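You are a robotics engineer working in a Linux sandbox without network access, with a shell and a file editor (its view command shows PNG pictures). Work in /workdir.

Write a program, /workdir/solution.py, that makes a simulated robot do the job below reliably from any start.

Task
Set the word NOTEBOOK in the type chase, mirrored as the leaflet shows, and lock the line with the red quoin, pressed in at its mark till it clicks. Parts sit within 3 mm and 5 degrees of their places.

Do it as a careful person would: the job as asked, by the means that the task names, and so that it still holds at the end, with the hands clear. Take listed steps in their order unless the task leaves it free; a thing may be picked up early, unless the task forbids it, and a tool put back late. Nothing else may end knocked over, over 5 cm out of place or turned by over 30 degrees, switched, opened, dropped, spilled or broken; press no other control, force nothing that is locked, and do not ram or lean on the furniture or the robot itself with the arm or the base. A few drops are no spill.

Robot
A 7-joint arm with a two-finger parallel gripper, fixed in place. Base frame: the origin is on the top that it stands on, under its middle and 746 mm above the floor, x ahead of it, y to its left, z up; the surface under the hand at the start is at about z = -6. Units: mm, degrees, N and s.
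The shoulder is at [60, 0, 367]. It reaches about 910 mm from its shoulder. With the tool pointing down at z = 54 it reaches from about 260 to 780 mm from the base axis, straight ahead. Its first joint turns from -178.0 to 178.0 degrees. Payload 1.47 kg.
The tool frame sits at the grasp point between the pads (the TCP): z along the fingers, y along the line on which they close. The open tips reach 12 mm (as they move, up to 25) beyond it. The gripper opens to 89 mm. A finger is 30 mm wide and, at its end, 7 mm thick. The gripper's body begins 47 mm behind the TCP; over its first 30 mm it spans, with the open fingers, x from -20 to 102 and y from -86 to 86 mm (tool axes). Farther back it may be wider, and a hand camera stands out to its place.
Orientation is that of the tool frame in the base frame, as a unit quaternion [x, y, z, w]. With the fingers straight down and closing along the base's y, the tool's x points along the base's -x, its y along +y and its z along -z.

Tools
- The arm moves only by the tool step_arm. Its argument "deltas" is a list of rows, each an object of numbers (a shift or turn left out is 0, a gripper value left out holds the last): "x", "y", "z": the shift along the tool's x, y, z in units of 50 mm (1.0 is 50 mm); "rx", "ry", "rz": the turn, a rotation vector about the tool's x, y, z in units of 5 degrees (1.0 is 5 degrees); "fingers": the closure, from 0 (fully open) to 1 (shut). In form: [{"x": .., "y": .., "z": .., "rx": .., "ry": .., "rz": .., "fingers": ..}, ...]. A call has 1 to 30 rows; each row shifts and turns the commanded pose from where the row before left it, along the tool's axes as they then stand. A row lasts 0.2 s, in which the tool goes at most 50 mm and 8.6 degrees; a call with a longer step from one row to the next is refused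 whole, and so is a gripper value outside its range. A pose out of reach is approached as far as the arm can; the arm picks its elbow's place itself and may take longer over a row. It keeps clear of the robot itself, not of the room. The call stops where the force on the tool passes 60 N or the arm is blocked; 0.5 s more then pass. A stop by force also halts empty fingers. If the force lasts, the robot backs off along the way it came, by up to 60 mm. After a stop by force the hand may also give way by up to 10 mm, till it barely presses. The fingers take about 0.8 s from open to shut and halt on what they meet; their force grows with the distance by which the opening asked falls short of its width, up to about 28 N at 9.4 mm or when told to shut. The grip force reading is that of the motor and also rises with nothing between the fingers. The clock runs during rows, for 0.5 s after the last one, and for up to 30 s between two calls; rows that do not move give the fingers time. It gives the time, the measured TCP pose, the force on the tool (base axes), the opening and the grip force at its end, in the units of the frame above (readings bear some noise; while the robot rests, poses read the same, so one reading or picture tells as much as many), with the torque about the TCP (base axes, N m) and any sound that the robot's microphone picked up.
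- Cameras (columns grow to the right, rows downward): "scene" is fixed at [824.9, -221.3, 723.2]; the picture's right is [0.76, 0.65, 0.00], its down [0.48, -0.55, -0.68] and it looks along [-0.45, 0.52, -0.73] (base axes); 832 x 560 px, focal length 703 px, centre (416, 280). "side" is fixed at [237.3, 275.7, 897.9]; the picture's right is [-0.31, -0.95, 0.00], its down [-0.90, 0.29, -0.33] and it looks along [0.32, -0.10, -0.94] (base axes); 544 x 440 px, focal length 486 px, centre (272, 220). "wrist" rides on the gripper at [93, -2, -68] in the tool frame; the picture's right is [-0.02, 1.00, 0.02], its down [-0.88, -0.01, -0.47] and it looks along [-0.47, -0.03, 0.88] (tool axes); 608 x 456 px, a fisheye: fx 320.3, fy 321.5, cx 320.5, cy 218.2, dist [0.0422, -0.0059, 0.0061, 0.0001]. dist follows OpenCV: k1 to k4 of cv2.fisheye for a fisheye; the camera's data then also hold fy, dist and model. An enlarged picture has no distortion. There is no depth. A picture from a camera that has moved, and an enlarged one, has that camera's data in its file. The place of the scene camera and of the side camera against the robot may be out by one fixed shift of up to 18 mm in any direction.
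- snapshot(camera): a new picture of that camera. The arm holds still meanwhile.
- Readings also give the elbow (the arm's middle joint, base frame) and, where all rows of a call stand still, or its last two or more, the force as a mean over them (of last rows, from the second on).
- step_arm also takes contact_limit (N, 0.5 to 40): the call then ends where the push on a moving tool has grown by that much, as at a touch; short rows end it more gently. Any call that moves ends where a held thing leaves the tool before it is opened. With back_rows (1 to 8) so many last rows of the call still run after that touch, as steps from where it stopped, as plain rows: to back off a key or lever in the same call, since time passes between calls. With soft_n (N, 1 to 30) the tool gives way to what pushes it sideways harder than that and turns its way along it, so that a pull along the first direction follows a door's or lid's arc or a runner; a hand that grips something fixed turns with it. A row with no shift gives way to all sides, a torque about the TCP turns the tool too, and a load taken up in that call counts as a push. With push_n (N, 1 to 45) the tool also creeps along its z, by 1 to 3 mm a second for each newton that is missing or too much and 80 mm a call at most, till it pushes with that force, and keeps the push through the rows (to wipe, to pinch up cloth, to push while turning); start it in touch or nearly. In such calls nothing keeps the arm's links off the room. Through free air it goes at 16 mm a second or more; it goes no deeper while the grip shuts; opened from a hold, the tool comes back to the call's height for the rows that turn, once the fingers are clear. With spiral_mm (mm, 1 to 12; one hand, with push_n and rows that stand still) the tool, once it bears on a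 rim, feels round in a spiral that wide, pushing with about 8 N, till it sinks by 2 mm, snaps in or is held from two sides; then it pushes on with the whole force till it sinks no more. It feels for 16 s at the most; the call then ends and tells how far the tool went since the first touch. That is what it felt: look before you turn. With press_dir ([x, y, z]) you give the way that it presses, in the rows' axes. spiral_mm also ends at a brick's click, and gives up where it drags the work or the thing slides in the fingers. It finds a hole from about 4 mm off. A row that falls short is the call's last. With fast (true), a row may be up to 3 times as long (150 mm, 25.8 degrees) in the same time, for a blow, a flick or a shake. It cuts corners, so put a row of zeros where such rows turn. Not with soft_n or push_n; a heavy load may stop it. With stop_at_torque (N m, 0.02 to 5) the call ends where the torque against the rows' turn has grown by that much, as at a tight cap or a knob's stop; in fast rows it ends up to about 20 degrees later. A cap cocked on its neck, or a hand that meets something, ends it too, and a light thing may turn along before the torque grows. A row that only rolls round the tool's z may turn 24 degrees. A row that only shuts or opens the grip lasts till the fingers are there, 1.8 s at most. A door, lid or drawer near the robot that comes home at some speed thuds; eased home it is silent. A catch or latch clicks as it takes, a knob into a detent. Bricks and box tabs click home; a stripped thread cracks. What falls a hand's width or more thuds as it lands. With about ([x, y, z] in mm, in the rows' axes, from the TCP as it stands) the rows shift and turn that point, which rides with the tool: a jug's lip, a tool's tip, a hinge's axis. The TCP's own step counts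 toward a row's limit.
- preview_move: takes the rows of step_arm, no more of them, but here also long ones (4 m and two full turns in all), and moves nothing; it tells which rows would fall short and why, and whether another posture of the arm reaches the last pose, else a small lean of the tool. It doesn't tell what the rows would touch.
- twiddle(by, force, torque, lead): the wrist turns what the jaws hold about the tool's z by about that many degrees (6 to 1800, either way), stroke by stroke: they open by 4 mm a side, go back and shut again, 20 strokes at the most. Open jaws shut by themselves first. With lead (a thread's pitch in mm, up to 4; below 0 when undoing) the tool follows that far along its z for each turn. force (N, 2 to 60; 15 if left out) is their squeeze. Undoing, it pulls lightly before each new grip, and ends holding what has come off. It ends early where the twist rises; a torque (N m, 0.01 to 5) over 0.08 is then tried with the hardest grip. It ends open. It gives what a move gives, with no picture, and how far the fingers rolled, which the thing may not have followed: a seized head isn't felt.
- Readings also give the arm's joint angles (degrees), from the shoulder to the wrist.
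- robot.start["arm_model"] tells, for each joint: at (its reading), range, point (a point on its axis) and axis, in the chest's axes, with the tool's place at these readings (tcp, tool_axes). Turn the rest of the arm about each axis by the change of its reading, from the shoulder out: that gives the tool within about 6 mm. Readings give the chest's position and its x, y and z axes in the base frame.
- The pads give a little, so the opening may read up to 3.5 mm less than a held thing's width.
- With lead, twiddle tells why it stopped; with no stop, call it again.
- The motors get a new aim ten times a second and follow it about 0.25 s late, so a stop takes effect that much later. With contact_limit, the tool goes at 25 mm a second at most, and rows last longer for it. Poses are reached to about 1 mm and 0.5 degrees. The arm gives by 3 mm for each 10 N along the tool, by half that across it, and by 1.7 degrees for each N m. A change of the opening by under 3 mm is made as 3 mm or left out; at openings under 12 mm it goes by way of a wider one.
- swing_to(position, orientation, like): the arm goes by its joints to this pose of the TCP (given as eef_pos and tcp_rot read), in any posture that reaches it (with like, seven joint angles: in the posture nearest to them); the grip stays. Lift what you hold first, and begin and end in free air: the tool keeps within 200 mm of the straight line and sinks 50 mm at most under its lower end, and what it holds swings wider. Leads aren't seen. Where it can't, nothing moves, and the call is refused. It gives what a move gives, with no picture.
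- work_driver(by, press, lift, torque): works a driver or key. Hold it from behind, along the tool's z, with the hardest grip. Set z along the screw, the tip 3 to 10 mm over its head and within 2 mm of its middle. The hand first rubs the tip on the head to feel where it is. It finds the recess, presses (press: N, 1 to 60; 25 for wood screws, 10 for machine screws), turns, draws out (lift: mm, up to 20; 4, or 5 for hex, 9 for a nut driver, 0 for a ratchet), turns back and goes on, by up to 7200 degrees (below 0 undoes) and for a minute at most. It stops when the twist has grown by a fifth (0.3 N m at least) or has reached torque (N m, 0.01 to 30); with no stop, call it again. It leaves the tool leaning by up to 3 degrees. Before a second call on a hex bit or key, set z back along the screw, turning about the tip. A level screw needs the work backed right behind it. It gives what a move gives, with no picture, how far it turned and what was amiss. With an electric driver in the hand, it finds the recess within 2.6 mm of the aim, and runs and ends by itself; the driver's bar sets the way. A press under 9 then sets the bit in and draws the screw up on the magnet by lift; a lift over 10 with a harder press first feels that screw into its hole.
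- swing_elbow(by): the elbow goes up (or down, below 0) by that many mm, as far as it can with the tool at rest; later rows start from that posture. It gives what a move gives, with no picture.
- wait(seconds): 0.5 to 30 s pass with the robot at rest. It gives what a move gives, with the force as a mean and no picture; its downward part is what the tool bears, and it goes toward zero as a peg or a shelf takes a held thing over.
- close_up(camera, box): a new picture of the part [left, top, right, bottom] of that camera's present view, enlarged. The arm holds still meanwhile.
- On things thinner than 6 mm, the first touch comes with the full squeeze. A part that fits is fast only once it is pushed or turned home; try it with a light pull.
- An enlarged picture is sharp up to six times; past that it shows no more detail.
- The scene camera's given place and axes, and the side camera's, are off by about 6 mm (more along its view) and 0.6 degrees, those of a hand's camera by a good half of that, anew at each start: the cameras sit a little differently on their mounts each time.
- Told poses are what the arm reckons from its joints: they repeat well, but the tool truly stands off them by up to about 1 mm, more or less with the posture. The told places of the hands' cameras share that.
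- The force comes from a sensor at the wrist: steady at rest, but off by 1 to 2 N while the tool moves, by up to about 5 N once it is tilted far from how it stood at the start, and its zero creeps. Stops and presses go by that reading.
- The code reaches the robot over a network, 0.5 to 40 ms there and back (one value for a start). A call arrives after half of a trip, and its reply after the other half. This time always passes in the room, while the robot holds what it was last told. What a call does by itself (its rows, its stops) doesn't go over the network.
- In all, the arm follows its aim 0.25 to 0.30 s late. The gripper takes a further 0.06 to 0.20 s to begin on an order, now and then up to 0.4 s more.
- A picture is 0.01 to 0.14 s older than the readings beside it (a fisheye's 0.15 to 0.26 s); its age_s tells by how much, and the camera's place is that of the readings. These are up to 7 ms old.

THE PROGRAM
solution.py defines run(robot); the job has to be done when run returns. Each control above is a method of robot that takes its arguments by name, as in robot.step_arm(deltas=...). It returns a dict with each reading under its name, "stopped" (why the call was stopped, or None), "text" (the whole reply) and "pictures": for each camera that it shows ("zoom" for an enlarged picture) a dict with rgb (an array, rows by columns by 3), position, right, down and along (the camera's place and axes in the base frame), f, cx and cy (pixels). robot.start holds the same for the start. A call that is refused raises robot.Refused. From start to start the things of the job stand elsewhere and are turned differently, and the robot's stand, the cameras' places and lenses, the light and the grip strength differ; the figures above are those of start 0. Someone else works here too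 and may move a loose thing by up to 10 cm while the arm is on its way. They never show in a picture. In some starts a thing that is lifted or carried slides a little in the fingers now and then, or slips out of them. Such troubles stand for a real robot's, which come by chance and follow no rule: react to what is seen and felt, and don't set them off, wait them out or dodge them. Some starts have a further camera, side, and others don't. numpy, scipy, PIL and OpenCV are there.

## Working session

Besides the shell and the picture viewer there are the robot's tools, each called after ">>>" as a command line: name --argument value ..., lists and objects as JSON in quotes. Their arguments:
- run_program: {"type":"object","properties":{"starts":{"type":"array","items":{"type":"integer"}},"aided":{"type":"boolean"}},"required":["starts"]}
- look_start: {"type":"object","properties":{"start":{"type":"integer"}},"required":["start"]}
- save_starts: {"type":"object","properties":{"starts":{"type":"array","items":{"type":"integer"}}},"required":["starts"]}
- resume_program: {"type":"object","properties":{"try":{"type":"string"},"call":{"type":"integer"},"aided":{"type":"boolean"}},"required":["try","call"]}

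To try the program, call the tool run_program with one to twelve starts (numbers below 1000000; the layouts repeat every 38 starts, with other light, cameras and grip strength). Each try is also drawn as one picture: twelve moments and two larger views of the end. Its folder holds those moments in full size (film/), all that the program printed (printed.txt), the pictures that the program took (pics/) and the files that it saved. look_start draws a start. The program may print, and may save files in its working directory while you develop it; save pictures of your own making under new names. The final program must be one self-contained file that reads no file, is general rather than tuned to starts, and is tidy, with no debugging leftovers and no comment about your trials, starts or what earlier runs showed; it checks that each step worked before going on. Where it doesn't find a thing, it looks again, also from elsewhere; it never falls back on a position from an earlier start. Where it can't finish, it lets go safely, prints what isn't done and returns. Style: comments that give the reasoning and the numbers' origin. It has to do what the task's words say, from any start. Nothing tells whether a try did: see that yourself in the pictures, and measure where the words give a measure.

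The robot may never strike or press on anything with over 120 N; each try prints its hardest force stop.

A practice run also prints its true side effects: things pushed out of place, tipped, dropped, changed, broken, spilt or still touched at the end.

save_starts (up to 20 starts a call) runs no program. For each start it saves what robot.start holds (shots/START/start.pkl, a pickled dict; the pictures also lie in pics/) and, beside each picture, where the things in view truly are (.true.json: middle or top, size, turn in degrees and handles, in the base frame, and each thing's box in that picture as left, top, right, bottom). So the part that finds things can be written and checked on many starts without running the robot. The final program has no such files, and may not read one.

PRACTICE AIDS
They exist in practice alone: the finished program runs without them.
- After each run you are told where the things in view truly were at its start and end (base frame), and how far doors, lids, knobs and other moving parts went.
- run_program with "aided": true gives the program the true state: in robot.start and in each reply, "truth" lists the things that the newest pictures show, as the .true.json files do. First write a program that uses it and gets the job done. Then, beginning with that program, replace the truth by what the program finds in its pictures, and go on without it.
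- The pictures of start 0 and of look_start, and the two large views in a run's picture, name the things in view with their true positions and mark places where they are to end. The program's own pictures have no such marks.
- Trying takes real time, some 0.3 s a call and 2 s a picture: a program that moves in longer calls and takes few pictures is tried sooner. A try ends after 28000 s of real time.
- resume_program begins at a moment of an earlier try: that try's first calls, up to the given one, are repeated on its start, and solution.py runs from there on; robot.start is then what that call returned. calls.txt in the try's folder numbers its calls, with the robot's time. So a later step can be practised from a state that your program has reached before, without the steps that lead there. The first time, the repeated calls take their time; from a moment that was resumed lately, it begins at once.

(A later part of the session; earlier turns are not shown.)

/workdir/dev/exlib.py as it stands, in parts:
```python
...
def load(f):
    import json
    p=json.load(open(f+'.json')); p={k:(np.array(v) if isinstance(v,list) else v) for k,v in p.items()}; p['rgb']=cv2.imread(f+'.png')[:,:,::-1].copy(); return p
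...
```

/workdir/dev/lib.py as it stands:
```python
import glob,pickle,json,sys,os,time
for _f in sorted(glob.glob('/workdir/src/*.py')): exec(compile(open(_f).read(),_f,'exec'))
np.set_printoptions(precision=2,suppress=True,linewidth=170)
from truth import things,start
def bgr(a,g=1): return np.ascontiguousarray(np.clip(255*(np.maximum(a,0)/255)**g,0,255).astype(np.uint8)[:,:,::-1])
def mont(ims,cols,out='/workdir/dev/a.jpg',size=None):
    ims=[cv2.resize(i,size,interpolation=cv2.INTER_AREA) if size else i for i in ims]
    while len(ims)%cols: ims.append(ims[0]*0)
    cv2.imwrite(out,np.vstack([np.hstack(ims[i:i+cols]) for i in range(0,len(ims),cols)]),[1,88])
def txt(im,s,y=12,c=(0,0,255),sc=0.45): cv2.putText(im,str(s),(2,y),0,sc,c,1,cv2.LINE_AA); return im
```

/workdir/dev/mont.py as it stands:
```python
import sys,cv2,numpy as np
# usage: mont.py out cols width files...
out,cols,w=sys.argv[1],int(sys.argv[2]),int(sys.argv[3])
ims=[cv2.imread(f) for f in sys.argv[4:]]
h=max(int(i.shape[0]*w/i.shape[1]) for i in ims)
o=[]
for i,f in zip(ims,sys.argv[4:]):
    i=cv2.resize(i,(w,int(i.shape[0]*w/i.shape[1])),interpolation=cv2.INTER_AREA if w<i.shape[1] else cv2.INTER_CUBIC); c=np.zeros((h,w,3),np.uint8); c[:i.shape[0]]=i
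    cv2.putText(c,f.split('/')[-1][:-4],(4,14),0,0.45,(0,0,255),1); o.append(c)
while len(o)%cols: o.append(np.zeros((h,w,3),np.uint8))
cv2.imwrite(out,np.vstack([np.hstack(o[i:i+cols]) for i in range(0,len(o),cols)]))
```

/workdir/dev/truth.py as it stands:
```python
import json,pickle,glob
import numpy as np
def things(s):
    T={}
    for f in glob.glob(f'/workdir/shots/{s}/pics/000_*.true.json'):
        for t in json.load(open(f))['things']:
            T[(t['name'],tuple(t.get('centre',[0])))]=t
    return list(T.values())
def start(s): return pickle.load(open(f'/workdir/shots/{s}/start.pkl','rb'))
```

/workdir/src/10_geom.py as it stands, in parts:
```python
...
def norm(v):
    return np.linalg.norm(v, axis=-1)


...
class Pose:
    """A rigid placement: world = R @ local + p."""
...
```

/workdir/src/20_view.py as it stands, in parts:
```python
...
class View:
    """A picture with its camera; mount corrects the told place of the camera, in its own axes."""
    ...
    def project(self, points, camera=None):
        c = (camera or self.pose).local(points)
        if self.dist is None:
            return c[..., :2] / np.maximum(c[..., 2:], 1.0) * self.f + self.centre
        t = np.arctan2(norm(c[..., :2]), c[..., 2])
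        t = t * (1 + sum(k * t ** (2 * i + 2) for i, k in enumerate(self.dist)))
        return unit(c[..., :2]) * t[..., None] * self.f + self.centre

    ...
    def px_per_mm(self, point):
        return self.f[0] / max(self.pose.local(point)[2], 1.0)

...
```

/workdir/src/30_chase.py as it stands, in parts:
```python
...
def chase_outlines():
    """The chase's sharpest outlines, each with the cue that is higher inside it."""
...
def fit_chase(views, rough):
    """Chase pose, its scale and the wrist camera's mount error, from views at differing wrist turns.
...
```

>>> run_program --starts '[3,4,6,13,14,20,26,28,32,33]' --aided true

```text
start 3: the program ran to its end; ended at 118 s after 107 calls; force stops 0; side effects: none; picture: runs/010_start3/film.png
truly, at the start (base frame, mm): letter n type middle [663.0, 291.0, 4.0], turned 53.0 degrees; letter o type middle [704.0, 168.0, 14.0], turned 13.0 degrees; letter t type middle [746.0, 51.0, 4.0], turned 20.0 degrees; letter e type middle [225.0, 64.0, 4.0], turned 47.0 degrees; letter b type middle [251.0, 253.0, 14.0], turned -6.0 degrees; letter o type middle [725.0, 267.0, 3.0], turned 13.0 degrees; letter o type middle [499.0, 255.0, 4.0], turned -140.0 degrees; letter k type middle [223.0, 210.0, 14.0], turned -16.0 degrees; locking quoin middle [545.0, 282.0, 1.0], turned 120.0 degrees; leaflet middle [442.0, 459.0, 124.0], turned -5.0 degrees; letter d type middle [299.0, 247.0, 14.0], turned -6.0 degrees; letter l type middle [290.0, 183.0, 15.0], turned -5.0 degrees; letter p type middle [672.0, 143.0, 15.0], turned -6.0 degrees; letter a type middle [203.0, 258.0, 16.0], turned -6.0 degrees
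truly, at the end (base frame, mm): letter n type middle [663.0, 291.0, 4.0], turned 53.0 degrees; letter o type middle [704.0, 168.0, 14.0], turned 13.0 degrees; letter t type middle [746.0, 51.0, 4.0], turned 20.0 degrees; letter e type middle [225.0, 64.0, 4.0], turned 47.0 degrees; letter b type middle [251.0, 253.0, 14.0], turned -6.0 degrees; letter o type middle [725.0, 267.0, 3.0], turned 13.0 degrees; letter o type middle [499.0, 255.0, 4.0], turned -140.0 degrees; letter k type middle [223.0, 210.0, 14.0], turned -16.0 degrees; locking quoin middle [545.0, 282.0, 1.0], turned 120.0 degrees; letter l type middle [290.0, 183.0, 15.0], turned -5.0 degrees; letter d type middle [299.0, 247.0, 14.0], turned -6.0 degrees; letter a type middle [203.0, 258.0, 16.0], turned -6.0 degrees; letter p type middle [672.0, 143.0, 15.0], turned -6.0 degrees; leaflet middle [442.0, 459.0, 124.0], turned -5.0 degrees
survey True [260.26  -0.02 379.92]
survey True [ -0.41   0.67 379.93]
survey True [-230.27    0.18  379.48]
chase [457.92 166.87  24.55] -6.222755420137951 0.9428202875098481 [-0.57  1.33 -0.32  0.49  0.15  0.31] touch-table 24.5857120002841 rolls [array([407., 244.,  26.])] 13 time 134.36489510536194 8.429606172

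start 4: the program ran to its end; ended at 120 s after 111 calls; force stops 0; side effects: none; picture: runs/010_start4/film.png
truly, at the start (base frame, mm): letter n type middle [569.0, 445.0, 3.0], turned 61.0 degrees; letter o type middle [634.0, 452.0, 3.0], turned -144.0 degrees; letter t type middle [721.0, 334.0, 2.0], turned 97.0 degrees; letter e type middle [142.0, 258.0, 13.0], turned 5.0 degrees; letter b type middle [146.0, 432.0, 3.0], turned 136.0 degrees; letter o type middle [716.0, 405.0, 2.0], turned -56.0 degrees; letter o type middle [425.0, 190.0, 3.0], turned 130.0 degrees; letter k type middle [190.0, 262.0, 13.0], turned 5.0 degrees; locking quoin middle [440.0, 376.0, -1.0], turned -91.0 degrees; letter p type middle [615.0, 301.0, 13.0], turned 11.0 degrees; letter l type middle [241.0, 267.0, 13.0], turned 15.0 degrees; letter d type middle [232.0, 330.0, 14.0], turned 5.0 degrees
truly, at the end (base frame, mm): letter n type middle [569.0, 445.0, 3.0], turned 61.0 degrees; letter o type middle [634.0, 452.0, 3.0], turned -144.0 degrees; letter t type middle [721.0, 334.0, 2.0], turned 97.0 degrees; letter e type middle [142.0, 258.0, 13.0], turned 5.0 degrees; letter b type middle [146.0, 432.0, 3.0], turned 136.0 degrees; letter o type middle [716.0, 405.0, 2.0], turned -56.0 degrees; letter o type middle [401.0, 137.0, 3.0], turned 133.0 degrees; letter k type middle [190.0, 262.0, 13.0], turned 5.0 degrees; locking quoin middle [440.0, 376.0, -1.0], turned -91.0 degrees; letter l type middle [241.0, 267.0, 13.0], turned 15.0 degrees; letter d type middle [232.0, 330.0, 14.0], turned 5.0 degrees; letter a type middle [136.0, 322.0, 13.0], turned 5.0 degrees; letter p type middle [615.0, 301.0, 13.0], turned 11.0 degrees
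survey True [260.2   -0.26 379.83]
survey True [ -0.5    0.04 379.82]
survey True [-230.33    0.21  379.35]
chase [403.85 284.25  23.41] 5.160119967831618 0.9686968466910868 [ 2.78 -1.66  1.56  0.4   0.14 -0.02] touch-table 25.365043061388974 rolls [] 13 time 131.7126109600067 8.906283755

start 6: the program ran to its end; ended at 112 s after 99 calls; force stops 0; side effects: none; picture: runs/010_start6/film.png
truly, at the start (base frame, mm): letter n type middle [639.0, 167.0, 13.0], turned -49.0 degrees; letter o type middle [606.0, 269.0, 3.0], turned 97.0 degrees; letter t type middle [783.0, 114.0, 13.0], turned 23.0 degrees; letter e type middle [231.0, 147.0, 13.0], turned -3.0 degrees; letter b type middle [304.0, 260.0, 0.0], turned -170.0 degrees; letter o type middle [838.0, 286.0, 3.0], turned 35.0 degrees; letter o type middle [670.0, 88.0, 13.0], turned -80.0 degrees; letter k type middle [275.0, 172.0, 13.0], turned 11.0 degrees; locking quoin middle [402.0, 238.0, 0.0], turned -101.0 degrees; letter l type middle [326.0, 142.0, 14.0], turned -3.0 degrees
truly, at the end (base frame, mm): letter n type middle [639.0, 167.0, 13.0], turned -49.0 degrees; letter o type middle [606.0, 269.0, 3.0], turned 97.0 degrees; letter t type middle [783.0, 114.0, 13.0], turned 23.0 degrees; letter e type middle [231.0, 147.0, 13.0], turned -3.0 degrees; letter b type middle [304.0, 260.0, 0.0], turned -170.0 degrees; letter o type middle [838.0, 286.0, 3.0], turned 35.0 degrees; letter o type middle [670.0, 88.0, 13.0], turned -80.0 degrees; letter k type middle [275.0, 172.0, 13.0], turned 11.0 degrees; locking quoin middle [402.0, 238.0, 0.0], turned -101.0 degrees; letter l type middle [326.0, 142.0, 14.0], turned -3.0 degrees; letter d type middle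 [330.0, 206.0, 14.0], turned -3.0 degrees; letter a type middle [234.0, 211.0, 13.0], turned -3.0 degrees; letter p type middle [708.0, 120.0, 13.0], turned -3.0 degrees; leaflet middle [502.0, 424.0, 132.0], turned -3.0 degrees
survey True [260.89   0.09 379.45]
survey True [ -0.58   0.12 380.04]
survey True [-230.77    0.15  379.78]
chase [492.8  134.46  22.67] -3.240780847865369 0.9483507944131481 [ 2.35 -2.31 -3.19  0.06  0.1   0.06] touch-table 25.649149187937752 rolls [] 13 time 131.0443389415741 8.39380354

start 13: the program ran to its end; ended at 113 s after 93 calls; force stops 0; side effects: none; picture: runs/010_start13/film.png
truly, at the start (base frame, mm): letter n type middle [586.0, 156.0, 6.0], turned -81.0 degrees; letter o type middle [607.0, 274.0, 6.0], turned -72.0 degrees; letter t type middle [659.0, 172.0, 6.0], turned 103.0 degrees; letter e type middle [200.0, -52.0, 6.0], turned -31.0 degrees; letter b type middle [194.0, 145.0, 16.0], turned -6.0 degrees; letter o type middle [731.0, 172.0, 6.0], turned -23.0 degrees; letter o type middle [536.0, 18.0, 16.0], turned 62.0 degrees; letter k type middle [188.0, 17.0, 4.0], turned -137.0 degrees; locking quoin middle [430.0, 146.0, 3.0], turned -40.0 degrees; leaflet middle [342.0, 356.0, 125.0], turned -5.0 degrees; letter p type middle [614.0, 37.0, 16.0], turned -6.0 degrees; letter d type middle [242.0, 140.0, 16.0], turned -6.0 degrees; letter l type middle [235.0, 76.0, 15.0], turned -6.0 degrees; letter a type middle [146.0, 150.0, 16.0], turned -6.0 degrees
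truly, at the end (base frame, mm): letter n type middle [586.0, 156.0, 6.0], turned -81.0 degrees; letter o type middle [607.0, 274.0, 6.0], turned -72.0 degrees; letter t type middle [659.0, 172.0, 6.0], turned 103.0 degrees; letter e type middle [200.0, -52.0, 6.0], turned -31.0 degrees; letter b type middle [194.0, 145.0, 16.0], turned -6.0 degrees; letter o type middle [731.0, 172.0, 6.0], turned -23.0 degrees; letter o type middle [536.0, 18.0, 16.0], turned 62.0 degrees; letter k type middle [188.0, 17.0, 4.0], turned -137.0 degrees; locking quoin middle [430.0, 146.0, 3.0], turned -40.0 degrees; letter l type middle [235.0, 76.0, 15.0], turned -6.0 degrees; letter d type middle [242.0, 140.0, 16.0], turned -6.0 degrees; letter a type middle [146.0, 150.0, 16.0], turned -6.0 degrees; letter p type middle [614.0, 37.0, 16.0], turned -6.0 degrees; leaflet middle [342.0, 356.0, 125.0], turned -5.0 degrees
survey True [260.55  -0.44 379.97]
survey True [ -0.44   0.12 379.86]
survey True [-230.43    0.34  379.52]
noview letter a type [146. 150.  16.] 60
chase [400.73  60.19  31.21] -6.149261734808271 1.035475109517454 [-2.9   5.52  3.98  0.04 -0.23  0.13] touch-table 22.24830594847826 rolls [] 13 time 128.36768245697021 7.234888667

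start 14: the program ran to its end; ended at 116 s after 104 calls; force stops 0; side effects: none; picture: runs/010_start14/film.png
truly, at the start (base frame, mm): letter n type middle [392.0, -483.0, 2.0], turned -81.0 degrees; letter o type middle [476.0, -539.0, 5.0], turned -31.0 degrees; letter t type middle [285.0, -662.0, 4.0], turned 122.0 degrees; letter e type middle [283.0, -118.0, 15.0], turned -83.0 degrees; letter b type middle [419.0, -140.0, 2.0], turned 95.0 degrees; letter o type middle [501.0, -664.0, 5.0], turned -110.0 degrees; letter o type middle [309.0, -520.0, 15.0], turned -101.0 degrees; letter k type middle [320.0, -161.0, 15.0], turned -86.0 degrees; locking quoin middle [428.0, -368.0, 2.0], turned -80.0 degrees; letter p type middle [338.0, -593.0, 17.0], turned -83.0 degrees; letter l type middle [294.0, -213.0, 15.0], turned -83.0 degrees; letter d type middle [358.0, -206.0, 16.0], turned -83.0 degrees
truly, at the end (base frame, mm): letter n type middle [392.0, -483.0, 2.0], turned -81.0 degrees; letter o type middle [476.0, -539.0, 5.0], turned -31.0 degrees; letter t type middle [285.0, -662.0, 4.0], turned 122.0 degrees; letter e type middle [283.0, -118.0, 15.0], turned -83.0 degrees; letter b type middle [419.0, -140.0, 2.0], turned 95.0 degrees; letter o type middle [501.0, -664.0, 5.0], turned -110.0 degrees; letter o type middle [309.0, -520.0, 15.0], turned -101.0 degrees; letter k type middle [320.0, -161.0, 15.0], turned -86.0 degrees; locking quoin middle [428.0, -368.0, 2.0], turned -80.0 degrees; letter l type middle [294.0, -213.0, 15.0], turned -83.0 degrees; letter d type middle [358.0, -206.0, 16.0], turned -83.0 degrees; letter a type middle [347.0, -110.0, 16.0], turned -83.0 degrees; letter p type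 middle [338.0, -593.0, 17.0], turned -83.0 degrees; leaflet middle [592.0, -366.0, 124.0], turned -80.0 degrees
survey True [260.17  -0.24 379.29]
survey True [ -0.83  -0.36 379.56]
survey True [-230.37    0.31  379.55]
chase [ 315.38 -379.06   25.44] -83.31239490376365 0.9465667464608885 [ 0.77  0.29 -2.94  0.01 -0.01  0.03] touch-table 25.115837003198276 rolls [] 13 time 125.4111213684082 8.393261621

start 20: the program ran to its end; ended at 115 s after 102 calls; force stops 0; side effects: none; picture: runs/010_start20/film.png
truly, at the start (base frame, mm): letter n type middle [516.0, -268.0, 13.0], turned -44.0 degrees; letter o type middle [595.0, -257.0, 2.0], turned -59.0 degrees; letter t type middle [402.0, -431.0, 3.0], turned 42.0 degrees; letter e type middle [164.0, -131.0, 3.0], turned 89.0 degrees; letter b type middle [305.0, 60.0, 3.0], turned -108.0 degrees; letter o type middle [510.0, -486.0, 3.0], turned -7.0 degrees; letter o type middle [431.0, -307.0, 13.0], turned 45.0 degrees; letter k type middle [175.0, -96.0, 1.0], turned 146.0 degrees; locking quoin middle [487.0, -194.0, 0.0], turned 108.0 degrees; letter l type middle [242.0, -66.0, 14.0], turned -47.0 degrees; letter p type middle [500.0, -347.0, 14.0], turned -47.0 degrees; letter d type middle [289.0, -22.0, 13.0], turned -47.0 degrees; letter a type middle [224.0, 48.0, 14.0], turned -47.0 degrees; leaflet middle [517.0, 25.0, 118.0], turned -52.0 degrees
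truly, at the end (base frame, mm): letter n type middle [516.0, -268.0, 13.0], turned -44.0 degrees; letter o type middle [595.0, -257.0, 2.0], turned -59.0 degrees; letter t type middle [402.0, -431.0, 3.0], turned 42.0 degrees; letter e type middle [164.0, -131.0, 3.0], turned 89.0 degrees; letter b type middle [305.0, 60.0, 3.0], turned -108.0 degrees; letter o type middle [510.0, -486.0, 3.0], turned -7.0 degrees; letter o type middle [431.0, -307.0, 13.0], turned 45.0 degrees; letter k type middle [175.0, -96.0, 1.0], turned 146.0 degrees; locking quoin middle [487.0, -194.0, 0.0], turned 108.0 degrees; letter l type middle [242.0, -66.0, 14.0], turned -47.0 degrees; letter d type middle [289.0, -22.0, 13.0], turned -47.0 degrees; letter a type middle [224.0, 48.0, 14.0], turned -47.0 degrees; letter p type middle [500.0, -347.0, 14.0], turned -47.0 degrees; leaflet middle [517.0, 25.0, 118.0], turned -52.0 degrees
survey True [260.13  -0.53 379.97]
survey True [  0.39   0.01 380.12]
survey True [-230.63   -0.2   380.03]
chase [ 356.07 -187.02   22.15] -47.41512449911437 0.9348555025857619 [ 2.82  3.69 -1.35 -0.12 -0.03  0.22] touch-table 26.22485926540588 rolls [] 13 time 130.69035124778748 7.467091243

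start 26: the program ran to its end; ended at 125 s after 107 calls; force stops 0; side effects: none; picture: runs/010_start26/film.png
truly, at the start (base frame, mm): letter n type middle [594.0, 263.0, 4.0], turned 147.0 degrees; letter o type middle [649.0, 327.0, 6.0], turned -160.0 degrees; letter t type middle [796.0, 199.0, 3.0], turned 122.0 degrees; letter e type middle [219.0, 159.0, 17.0], turned 4.0 degrees; letter b type middle [265.0, 288.0, 7.0], turned 172.0 degrees; letter o type middle [662.0, 412.0, 7.0], turned 88.0 degrees; letter o type middle [629.0, 215.0, 17.0], turned -52.0 degrees; letter k type middle [279.0, 103.0, 4.0], turned 103.0 degrees; locking quoin middle [526.0, 277.0, 3.0], turned -16.0 degrees
truly, at the end (base frame, mm): letter n type middle [594.0, 263.0, 4.0], turned 147.0 degrees; letter o type middle [649.0, 327.0, 6.0], turned -160.0 degrees; letter t type middle [796.0, 199.0, 3.0], turned 122.0 degrees; letter e type middle [219.0, 159.0, 17.0], turned 4.0 degrees; letter b type middle [265.0, 288.0, 7.0], turned 172.0 degrees; letter o type middle [662.0, 412.0, 7.0], turned 88.0 degrees; letter o type middle [629.0, 215.0, 17.0], turned -52.0 degrees; letter k type middle [279.0, 103.0, 4.0], turned 103.0 degrees; locking quoin middle [526.0, 277.0, 3.0], turned -16.0 degrees; letter l type middle [315.0, 166.0, 17.0], turned 4.0 degrees; letter d type middle [310.0, 230.0, 17.0], turned 4.0 degrees; letter a type middle [214.0, 223.0, 17.0], turned 4.0 degrees; letter p type middle [693.0, 193.0, 16.0], turned 4.0 degrees; leaflet middle [412.0, 458.0, 121.0], turned 2.0 degrees
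survey True [260.53   0.3  379.26]
survey True [ -0.52  -0.06 380.26]
survey True [-230.51   -0.37  379.95]
chase [481.94 179.67  28.63] 4.09640450226697 1.0295551077270457 [ 1.38 -0.84 -3.36  0.18 -0.02  0.05] touch-table 24.935701907744797 rolls [] 13 time 135.30556321144104 8.70064448

start 28: the program ran to its end; ended at 122 s after 109 calls; force stops 0; side effects: none; picture: runs/010_start28/film.png
truly, at the start (base frame, mm): letter n type middle [530.0, 307.0, 11.0], turned -179.0 degrees; letter o type middle [620.0, 331.0, 19.0], turned 1.0 degrees; letter t type middle [668.0, 268.0, 19.0], turned 1.0 degrees; letter e type middle [180.0, 351.0, 19.0], turned 94.0 degrees; letter b type middle [142.0, 261.0, 19.0], turned -1.0 degrees; letter o type middle [668.0, 332.0, 19.0], turned 1.0 degrees; letter o type middle [457.0, 188.0, 7.0], turned 92.0 degrees; letter k type middle [275.0, 157.0, 9.0], turned -43.0 degrees; locking quoin middle [257.0, 423.0, 5.0], turned -163.0 degrees; letter l type middle [238.0, 262.0, 20.0], turned 1.0 degrees; letter d type middle [238.0, 326.0, 18.0], turned 1.0 degrees; letter a type middle [142.0, 325.0, 19.0], turned 1.0 degrees; leaflet middle [384.0, 552.0, 124.0], turned -2.0 degrees
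truly, at the end (base frame, mm): letter n type middle [530.0, 307.0, 11.0], turned -179.0 degrees; letter o type middle [620.0, 331.0, 19.0], turned 1.0 degrees; letter t type middle [668.0, 268.0, 19.0], turned 1.0 degrees; letter e type middle [180.0, 351.0, 19.0], turned 94.0 degrees; letter b type middle [142.0, 261.0, 19.0], turned -1.0 degrees; letter o type middle [668.0, 332.0, 19.0], turned 1.0 degrees; letter o type middle [457.0, 188.0, 7.0], turned 92.0 degrees; letter k type middle [275.0, 157.0, 9.0], turned -43.0 degrees; locking quoin middle [257.0, 423.0, 5.0], turned -163.0 degrees; letter l type middle [238.0, 262.0, 20.0], turned 1.0 degrees; letter d type middle [238.0, 326.0, 18.0], turned 1.0 degrees; letter a type middle [142.0, 325.0, 19.0], turned 1.0 degrees; letter p type middle [620.0, 267.0, 19.0], turned 1.0 degrees; leaflet middle [384.0, 552.0, 124.0], turned -2.0 degrees
survey True [259.78   0.28 380.03]
survey True [  0.65   0.31 379.94]
survey True [-230.47   -0.03  379.75]
chase [403.71 265.67  31.51] 0.7725762385543171 1.0321505513582916 [ 1.36 -1.59  4.56  0.31  0.13  0.26] touch-table 24.436281652597128 rolls [] 13 time 140.4064338207245 8.562051129

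start 32: the program ran to its end; ended at 113 s after 95 calls; force stops 0; side effects: none; picture: runs/010_start32/film.png
truly, at the start (base frame, mm): letter n type middle [508.0, 396.0, 10.0], turned 20.0 degrees; letter o type middle [669.0, 356.0, 20.0], turned 2.0 degrees; letter t type middle [742.0, 322.0, 20.0], turned -130.0 degrees; letter e type middle [194.0, 272.0, 20.0], turned 2.0 degrees; letter b type middle [258.0, 400.0, 10.0], turned -142.0 degrees; letter o type middle [770.0, 413.0, 10.0], turned -2.0 degrees; letter o type middle [576.0, 259.0, 13.0], turned -94.0 degrees; letter k type middle [258.0, 209.0, 7.0], turned 25.0 degrees; locking quoin middle [435.0, 380.0, 6.0], turned 23.0 degrees; letter l type middle [290.0, 276.0, 20.0], turned 2.0 degrees; letter p type middle [672.0, 292.0, 20.0], turned 2.0 degrees; letter d type middle [287.0, 340.0, 19.0], turned 2.0 degrees
truly, at the end (base frame, mm): letter n type middle [508.0, 396.0, 10.0], turned 20.0 degrees; letter o type middle [669.0, 356.0, 20.0], turned 2.0 degrees; letter t type middle [742.0, 322.0, 20.0], turned -130.0 degrees; letter e type middle [194.0, 272.0, 20.0], turned 2.0 degrees; letter b type middle [258.0, 400.0, 10.0], turned -142.0 degrees; letter o type middle [770.0, 413.0, 10.0], turned -2.0 degrees; letter o type middle [576.0, 259.0, 13.0], turned -94.0 degrees; letter k type middle [258.0, 209.0, 7.0], turned 25.0 degrees; locking quoin middle [435.0, 380.0, 6.0], turned 23.0 degrees; letter l type middle [290.0, 276.0, 20.0], turned 2.0 degrees; letter d type middle [287.0, 340.0, 19.0], turned 2.0 degrees; letter a type middle [192.0, 336.0, 20.0], turned 2.0 degrees; letter p type middle [672.0, 292.0, 20.0], turned 2.0 degrees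; leaflet middle [535.0, 571.0, 135.0], turned 5.0 degrees
survey True [260.27   0.06 380.28]
survey True [ -0.12  -0.36 380.34]
survey True [-230.06   -0.06  379.77]
chase [457.08 284.23  30.12] 2.453096564976281 0.9625954298668635 [-0.29 -0.92  6.39 -0.14 -0.07 -0.64] touch-table 25.163890328055192 rolls [] 13 time 134.37320590019226 8.271746762

start 33: the program ran to its end; ended at 128 s after 108 calls; force stops 0; side effects: none; picture: runs/010_start33/film.png
truly, at the start (base frame, mm): letter n type middle [447.0, 338.0, 2.0], turned -11.0 degrees; letter o type middle [600.0, 347.0, 0.0], turned -17.0 degrees; letter t type middle [770.0, 319.0, 2.0], turned -143.0 degrees; letter e type middle [200.0, 275.0, 12.0], turned -5.0 degrees; letter b type middle [196.0, 341.0, -1.0], turned -22.0 degrees; letter o type middle [645.0, 427.0, 2.0], turned 92.0 degrees; letter o type middle [530.0, 216.0, 13.0], turned -48.0 degrees; letter k type middle [229.0, 152.0, 1.0], turned 151.0 degrees; locking quoin middle [372.0, 311.0, -1.0], turned -161.0 degrees; letter p type middle [635.0, 230.0, 12.0], turned 3.0 degrees; letter l type middle [252.0, 214.0, 12.0], turned -2.0 degrees; letter d type middle [250.0, 278.0, 11.0], turned 3.0 degrees
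truly, at the end (base frame, mm): letter n type middle [447.0, 338.0, 2.0], turned -11.0 degrees; letter o type middle [600.0, 347.0, 0.0], turned -17.0 degrees; letter t type middle [770.0, 319.0, 2.0], turned -143.0 degrees; letter e type middle [200.0, 275.0, 12.0], turned -5.0 degrees; letter b type middle [196.0, 341.0, -1.0], turned -22.0 degrees; letter o type middle [645.0, 427.0, 2.0], turned 92.0 degrees; letter o type middle [530.0, 216.0, 13.0], turned -48.0 degrees; letter k type middle [229.0, 152.0, 1.0], turned 151.0 degrees; locking quoin middle [372.0, 311.0, -1.0], turned -161.0 degrees; letter l type middle [252.0, 214.0, 12.0], turned -2.0 degrees; letter d type middle [250.0, 278.0, 11.0], turned 3.0 degrees; letter a type middle [155.0, 273.0, 13.0], turned 3.0 degrees; letter p type middle [635.0, 230.0, 12.0], turned 3.0 degrees; leaflet middle [346.0, 490.0, 117.0], turned -1.0 degrees
survey True [260.23   0.06 378.87]
survey True [ -0.9   -0.43 379.28]
survey True [-230.19   -0.    379.41]
chase [420.13 223.32  23.7 ] 2.5354807576102933 1.02655482634148 [-1.96  1.97  4.17 -0.45 -0.11 -0.08] touch-table 25.568927311492878 rolls [] 13 time 139.8428213596344 8.502298711
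```

View /workdir/start0/pics/000_scene.png

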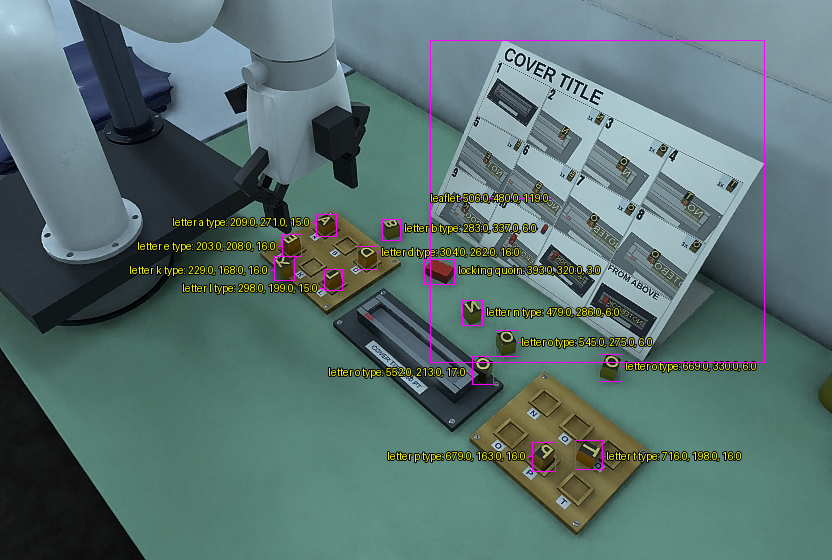

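```bash
cd /workdir && cat >> dev/lib.py <<'E'
def data(s):
    D=pickle.load(open(sorted(glob.glob(f'/workdir/runs/0[01][09]_start{s}/data.pkl'))[-1],'rb')); D['ch']=Pose(*D['chase']); return D
SS=[1,2,3,4,6,13,14,20,26,28,32,33]
E
cat > dev/t2.py <<'E'
from lib import *
ims=[]
for s in SS:
    D=data(s); V=[View(p) for t,p in D['views'] if t=='chase']
    ch,sc,m,sup=fit_chase(V[-5:],D['ch'])
    T=D['truth']; q=[t for t in T if 'quoin' in t['name']][0]
    tz=q['centre'][2]-q['size'][2]/2
    n=[t for t in T if t['name']=='letter n type'][0]
    print(s,len(V),ch.p,round(sc,3),m,round(sup,2),'true scale',round(max(q['size'])/36,3),'table true',round(tz,1),'vis',round(D['table'],1),'touch',round(D['touch']-tz,1))
    if s==13:
        print(q,n)
        for v in V:
            im=bgr(v.rgb)
            for pts,al,cue in chase_outlines():
                for x in v.project(ch(pts*sc)): cv2.circle(im,tuple(np.round(x).astype(int)),1,(0,0,255),-1)
            ims.append(im)
mont(ims,3,size=(500,500))
E
cd dev && python t2.py
```

```text
1 4 [444.25  65.22  25.92] 0.999 [ 1.93  2.28 -1.12  0.42 -0.04  0.09] 0.99 true scale 1.0 table true -16.0 vis -6.6 touch 34.9
2 5 [ 387.18 -237.19   26.71] 1.025 [ 4.02  1.48  2.55  0.02 -0.33 -0.05] 0.99 true scale 1.028 table true -17.5 vis -6.7 touch 36.1
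3 5 [457.92 166.87  24.54] 0.943 [-0.57  1.32 -0.3   0.49  0.15  0.32] 0.99 true scale 0.944 table true -16.0 vis -6.2 touch 34.4
4 5 [403.85 284.25  23.4 ] 0.969 [ 2.78 -1.66  1.58  0.4   0.14 -0.01] 0.95 true scale 0.972 table true -18.5 vis -8.2 touch 35.7
6 5 [492.8  134.46  22.66] 0.948 [ 2.35 -2.31 -3.18  0.06  0.1   0.06] 0.96 true scale 0.944 table true -17.0 vis -8.2 touch 34.4
13 4 [400.76  60.14  31.61] 1.035 [-2.86  5.74  3.66  0.05 -0.23  0.12] 0.97 true scale 1.028 table true -15.5 vis -2.5 touch 35.2
{'name': 'locking quoin', 'centre': [430.0, 146.0, 3.0], 'size': [17.0, 22.0, 37.0], 'yaw': -40.0, 'tilt': 90, 'foot_top_z': [-6.0, 11.0]} {'name': 'letter n type', 'centre': [586.0, 156.0, 6.0], 'size': [18.0, 22.0, 24.0], 'yaw': -81.0, 'tilt': 0, 'foot_top_z': [-6.0, 19.0]}
14 5 [ 315.38 -379.06   25.41] 0.947 [ 0.78  0.28 -2.91  0.01 -0.01  0.04] 0.97 true scale 0.944 table true -15.0 vis -5.4 touch 34.7
20 4 [ 356.08 -187.03   21.94] 0.935 [ 2.82  3.56 -1.18 -0.13 -0.04  0.25] 1.0 true scale 0.944 table true -17.0 vis -8.3 touch 34.9
26 5 [481.94 179.67  28.63] 1.03 [ 1.38 -0.84 -3.37  0.18 -0.02  0.05] 0.97 true scale 1.028 table true -15.5 vis -4.9 touch 35.5
28 5 [403.71 265.67  31.53] 1.032 [ 1.36 -1.58  4.54  0.31  0.13  0.26] 0.97 true scale 1.028 table true -13.5 vis -2.1 touch 35.8
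32 5 [457.08 284.23  30.14] 0.963 [-0.29 -0.91  6.37 -0.14 -0.07 -0.64] 0.97 true scale 0.972 table true -11.5 vis -1.3 touch 35.4
33 5 [420.13 223.32  23.69] 1.027 [-1.96  1.96  4.18 -0.45 -0.11 -0.08] 0.97 true scale 1.028 table true -19.5 vis -9.8 touch 35.3
```

View /workdir/dev/a.jpg

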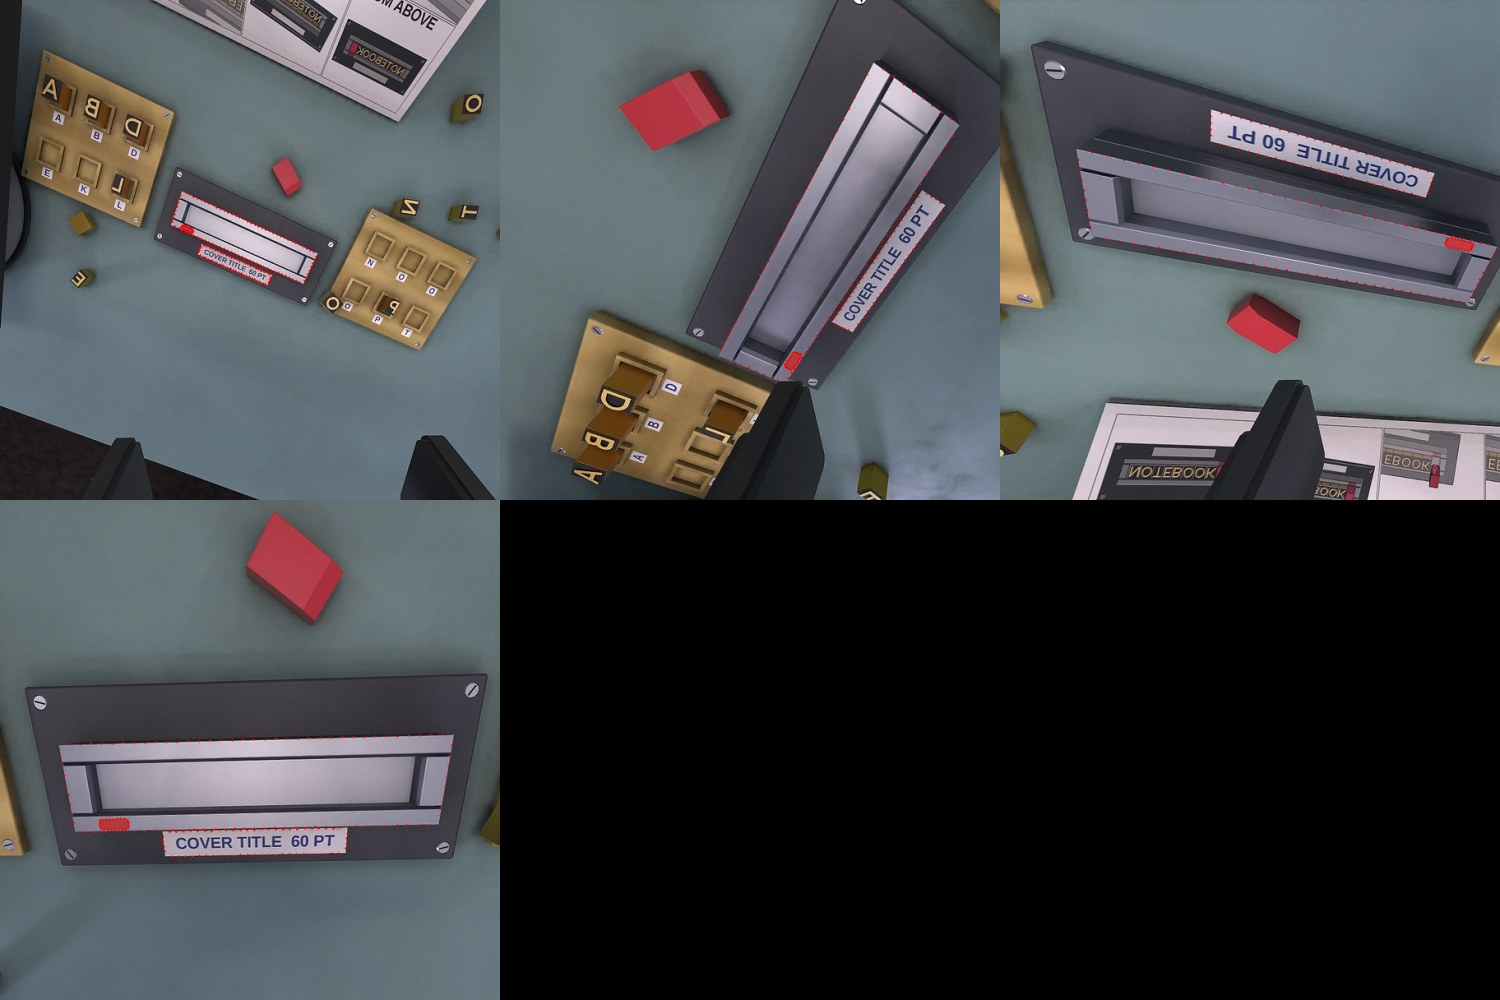

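```bash
cd /workdir && cat > dev/t2.py <<'E'
from lib import *
ims=[]
for s in SS:
    D=data(s)
    T=D['truth']; q=[t for t in T if 'quoin' in t['name']][0]
    tz=q['foot_top_z'][0]
    print(s,'table true',round(tz,1),'vis',round(D['table']-tz,1),'touch',round(D['touch']-tz,1),[(t['name'][7],t['tilt']) for t in T if t['tilt']>2 and 'type' in t['name']])
    if s in (13,14,32,33):
      for t,p in D['views']:
        if t=='survey': ims.append(bgr(p['rgb']))
mont(ims,3,size=(420,420))
E
cd dev && python t2.py
```

```text
1 table true -6.0 vis -0.6 touch 24.9 [('o', 29), ('k', 90)]
2 table true -7.0 vis 0.3 touch 25.6 [('o', 55)]
3 table true -7.0 vis 0.8 touch 25.4 [('o', 90)]
4 table true -8.0 vis -0.2 touch 25.2 [('t', 90), ('o', 90)]
6 table true -8.0 vis -0.2 touch 25.4 [('b', 90)]
13 table true -6.0 vis 3.5 touch 25.7 [('k', 90)]
14 table true -6.0 vis 0.6 touch 25.7 [('n', 90), ('t', 90), ('b', 90)]
20 table true -7.0 vis -1.3 touch 24.9 [('o', 90), ('k', 90)]
26 table true -5.0 vis 0.1 touch 25.0 [('n', 90), ('o', 90), ('t', 90), ('k', 90)]
28 table true -3.0 vis 0.9 touch 25.3 [('n', 55), ('o', 90)]
32 table true -2.0 vis 0.7 touch 25.9 [('o', 54), ('k', 90)]
33 table true -10.0 vis 0.2 touch 25.8 [('o', 90), ('b', 90), ('k', 90)]
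```

View /workdir/dev/a.jpg

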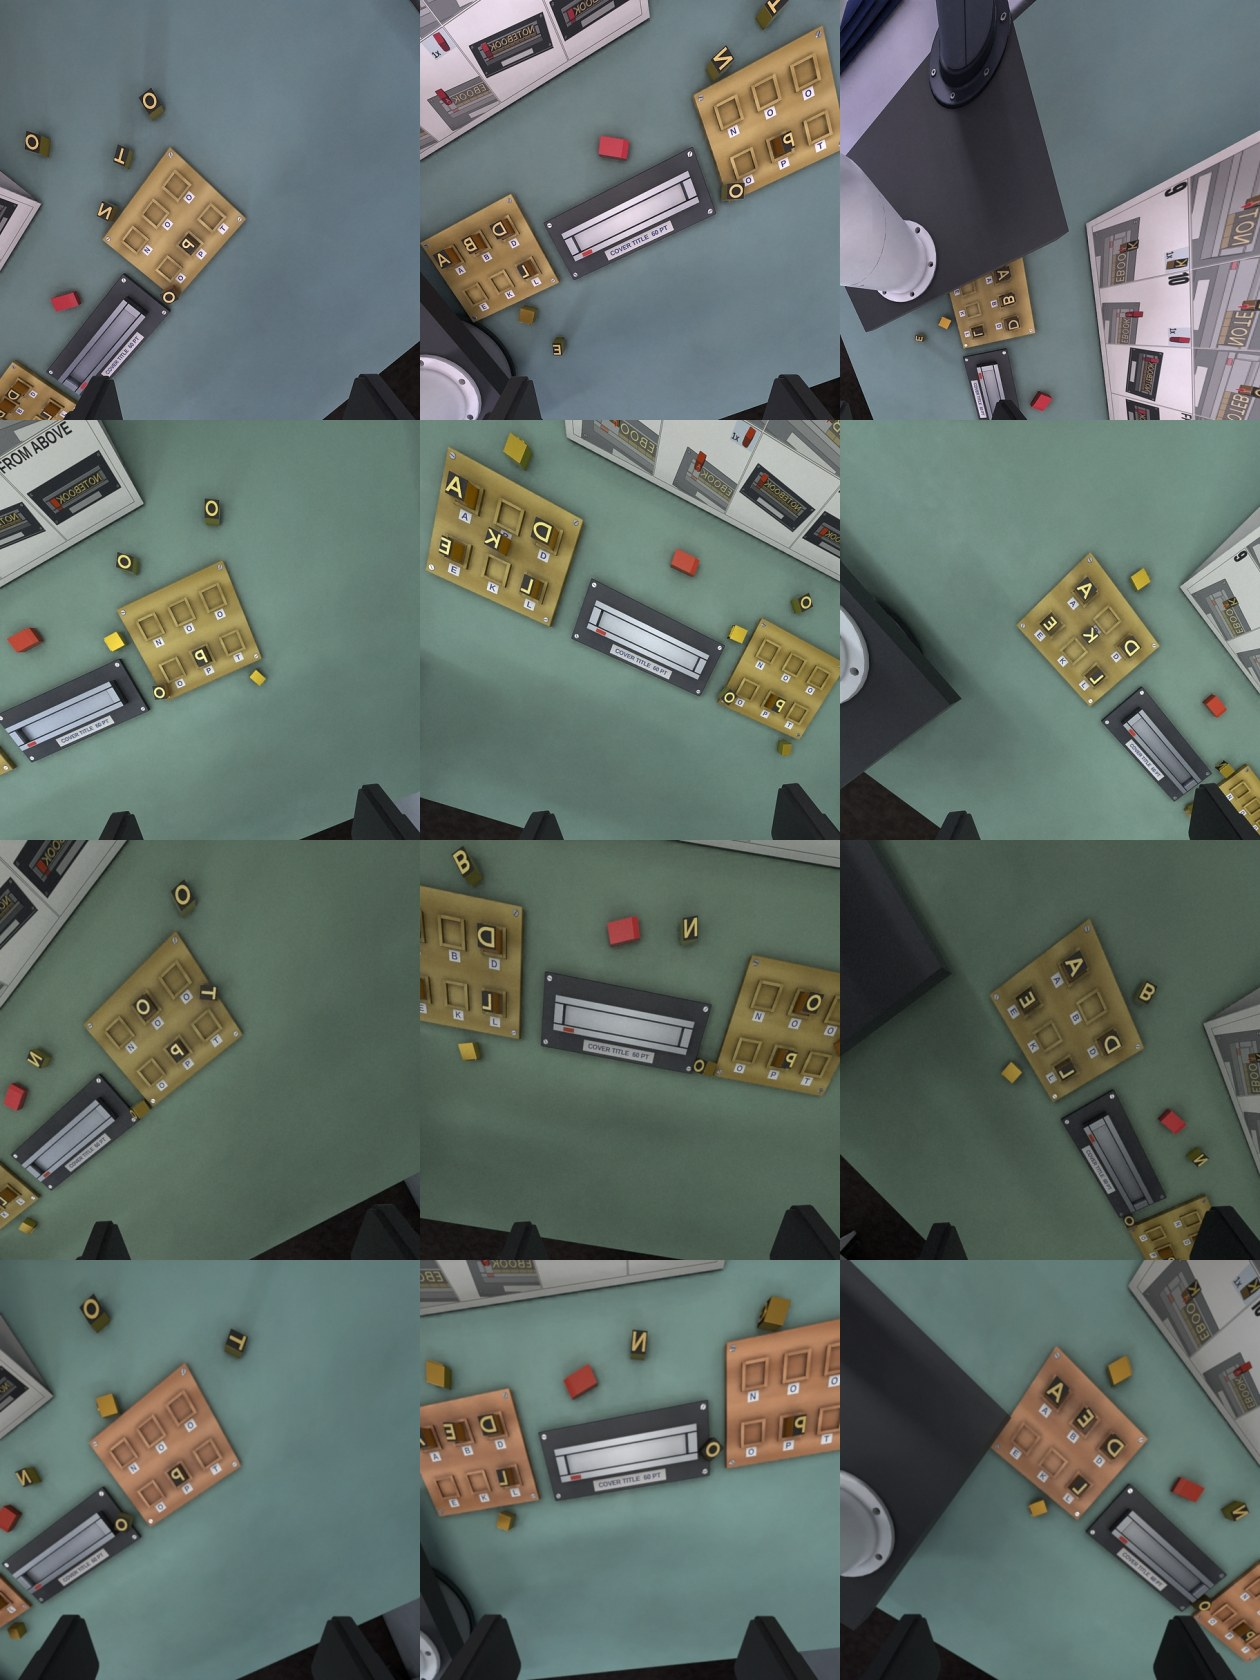

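```bash
cd /workdir && cat > dev/t2.py <<'E'
from lib import *
ims=[]
for s in SS:
    D=data(s); T=D['truth']
    for t,p in D['views']:
        if isinstance(t,int) and T[t]['tilt']>2 and 'type' in T[t]['name']:
            v=View(p,D['mount']); c=v.project(T[t]['centre']); r=int(30*v.px_per_mm(T[t]['centre']))
            im=cv2.resize(cv2.getRectSubPix(bgr(v.rgb),(2*r,2*r),tuple(c)),(180,180),interpolation=cv2.INTER_AREA)
            ims.append(txt(im,f"{s} {T[t]['name'][7]} {T[t]['tilt']}"))
print(len(ims))
mont(ims,9)
E
cd dev && python t2.py
```

```text
72
```

View /workdir/dev/a.jpg

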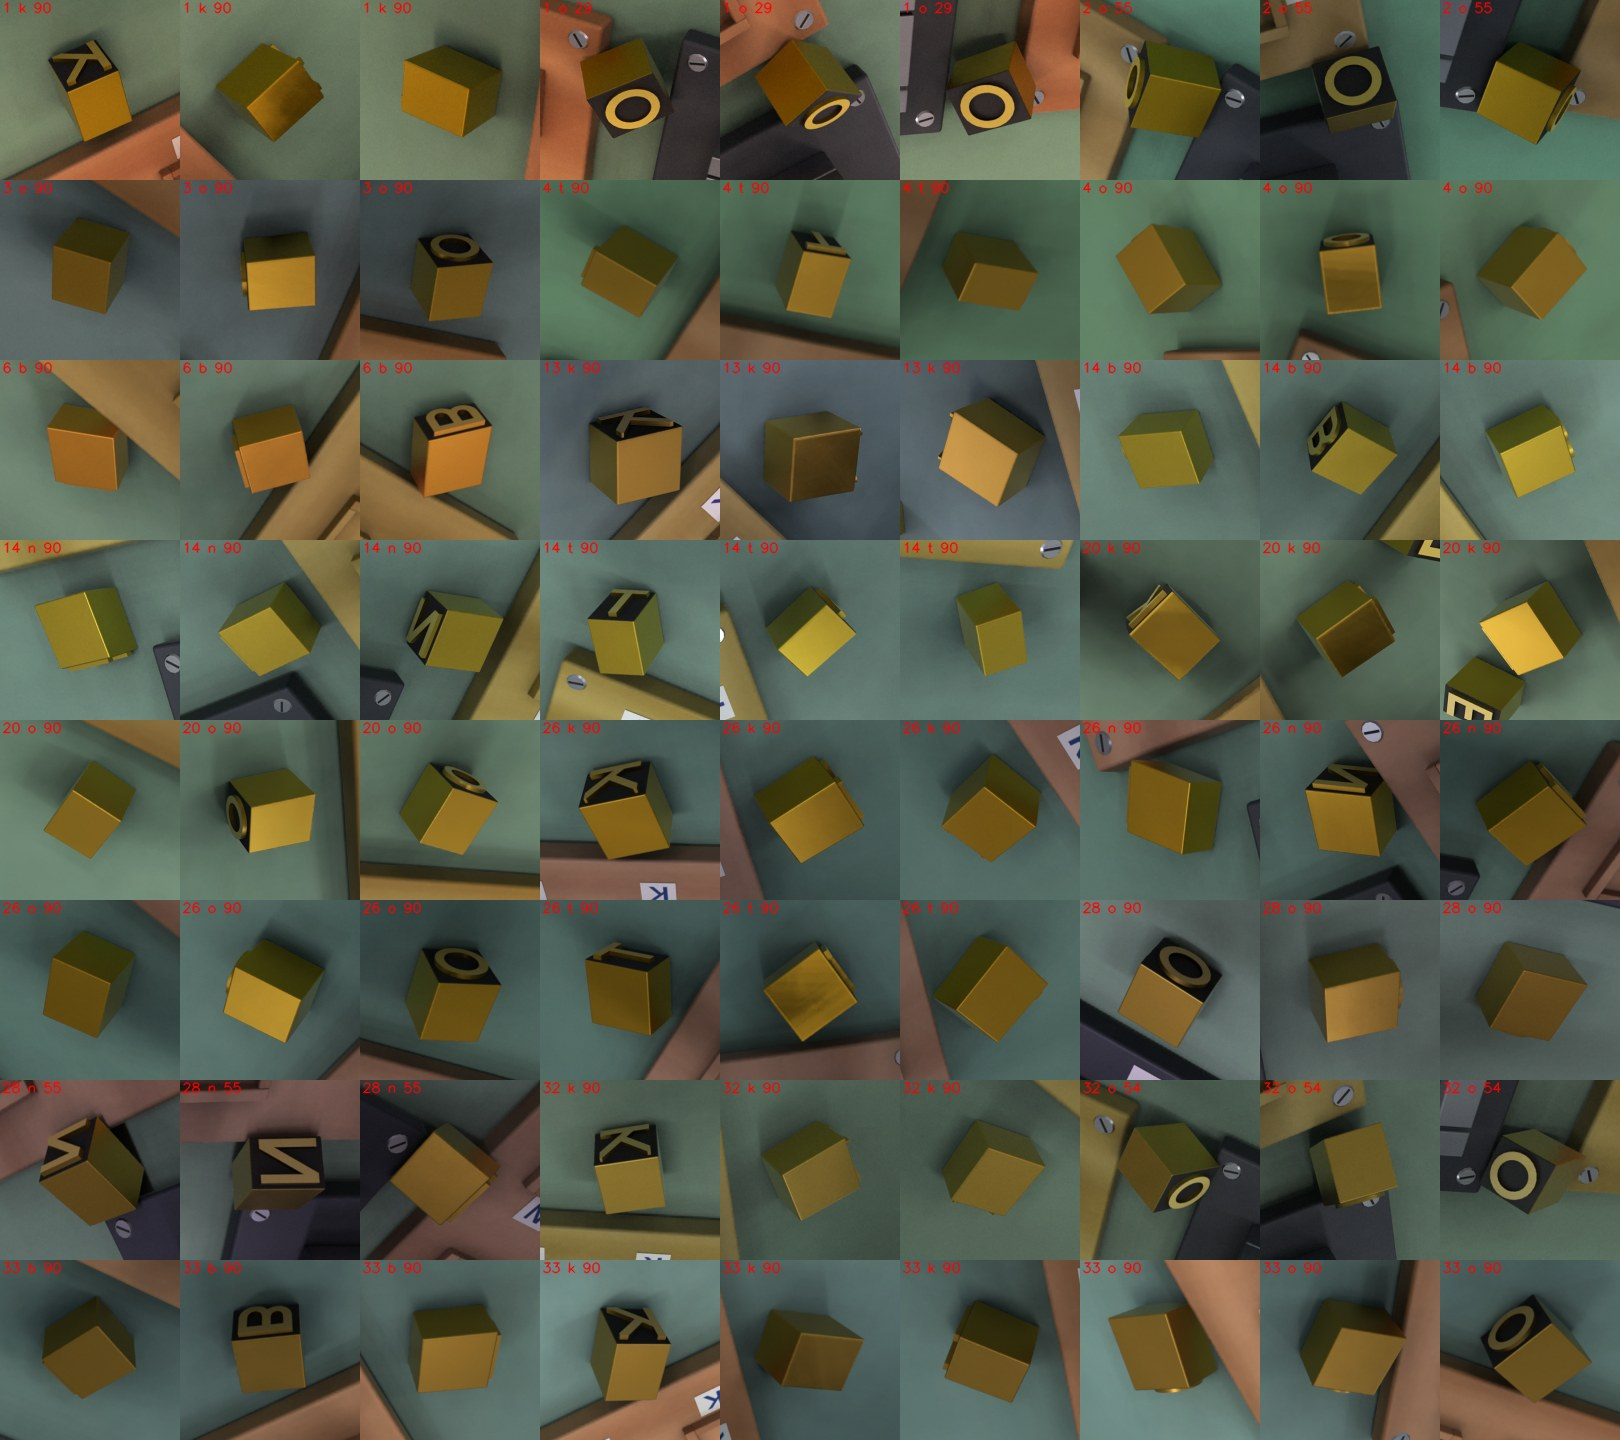

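```bash
cd /workdir && cat > dev/t2.py <<'E'
from lib import *
from collections import Counter
C=Counter()
for s in list(range(43))+[44,51,76,77,78,1001,1002]:
    T=things(s); P=[t for t in T if 'type' in t['name'] or 'quoin' in t['name']]
    for t in T:
        C[t['name']]+=1
        if t not in P and t['name']!='leaflet':
            print(s,t['name'],t.get('centre'),t.get('size'),round(min(norm(np.array(p['centre'][:2])-t['centre'][:2]) for p in P)))
print(C)
E
cd dev && python t2.py; python mont.py a.jpg 4 400 $(for s in 3 4 6 10 11 15 31 32; do ls ../shots/$s/pics/000_scene.png; done) 
```

```text
Counter({'letter o type': 150, 'letter n type': 50, 'letter t type': 50, 'letter e type': 50, 'letter b type': 50, 'letter k type': 50, 'locking quoin': 50, 'letter l type': 45, 'letter d type': 42, 'letter a type': 32, 'letter p type': 32, 'leaflet': 28})
```

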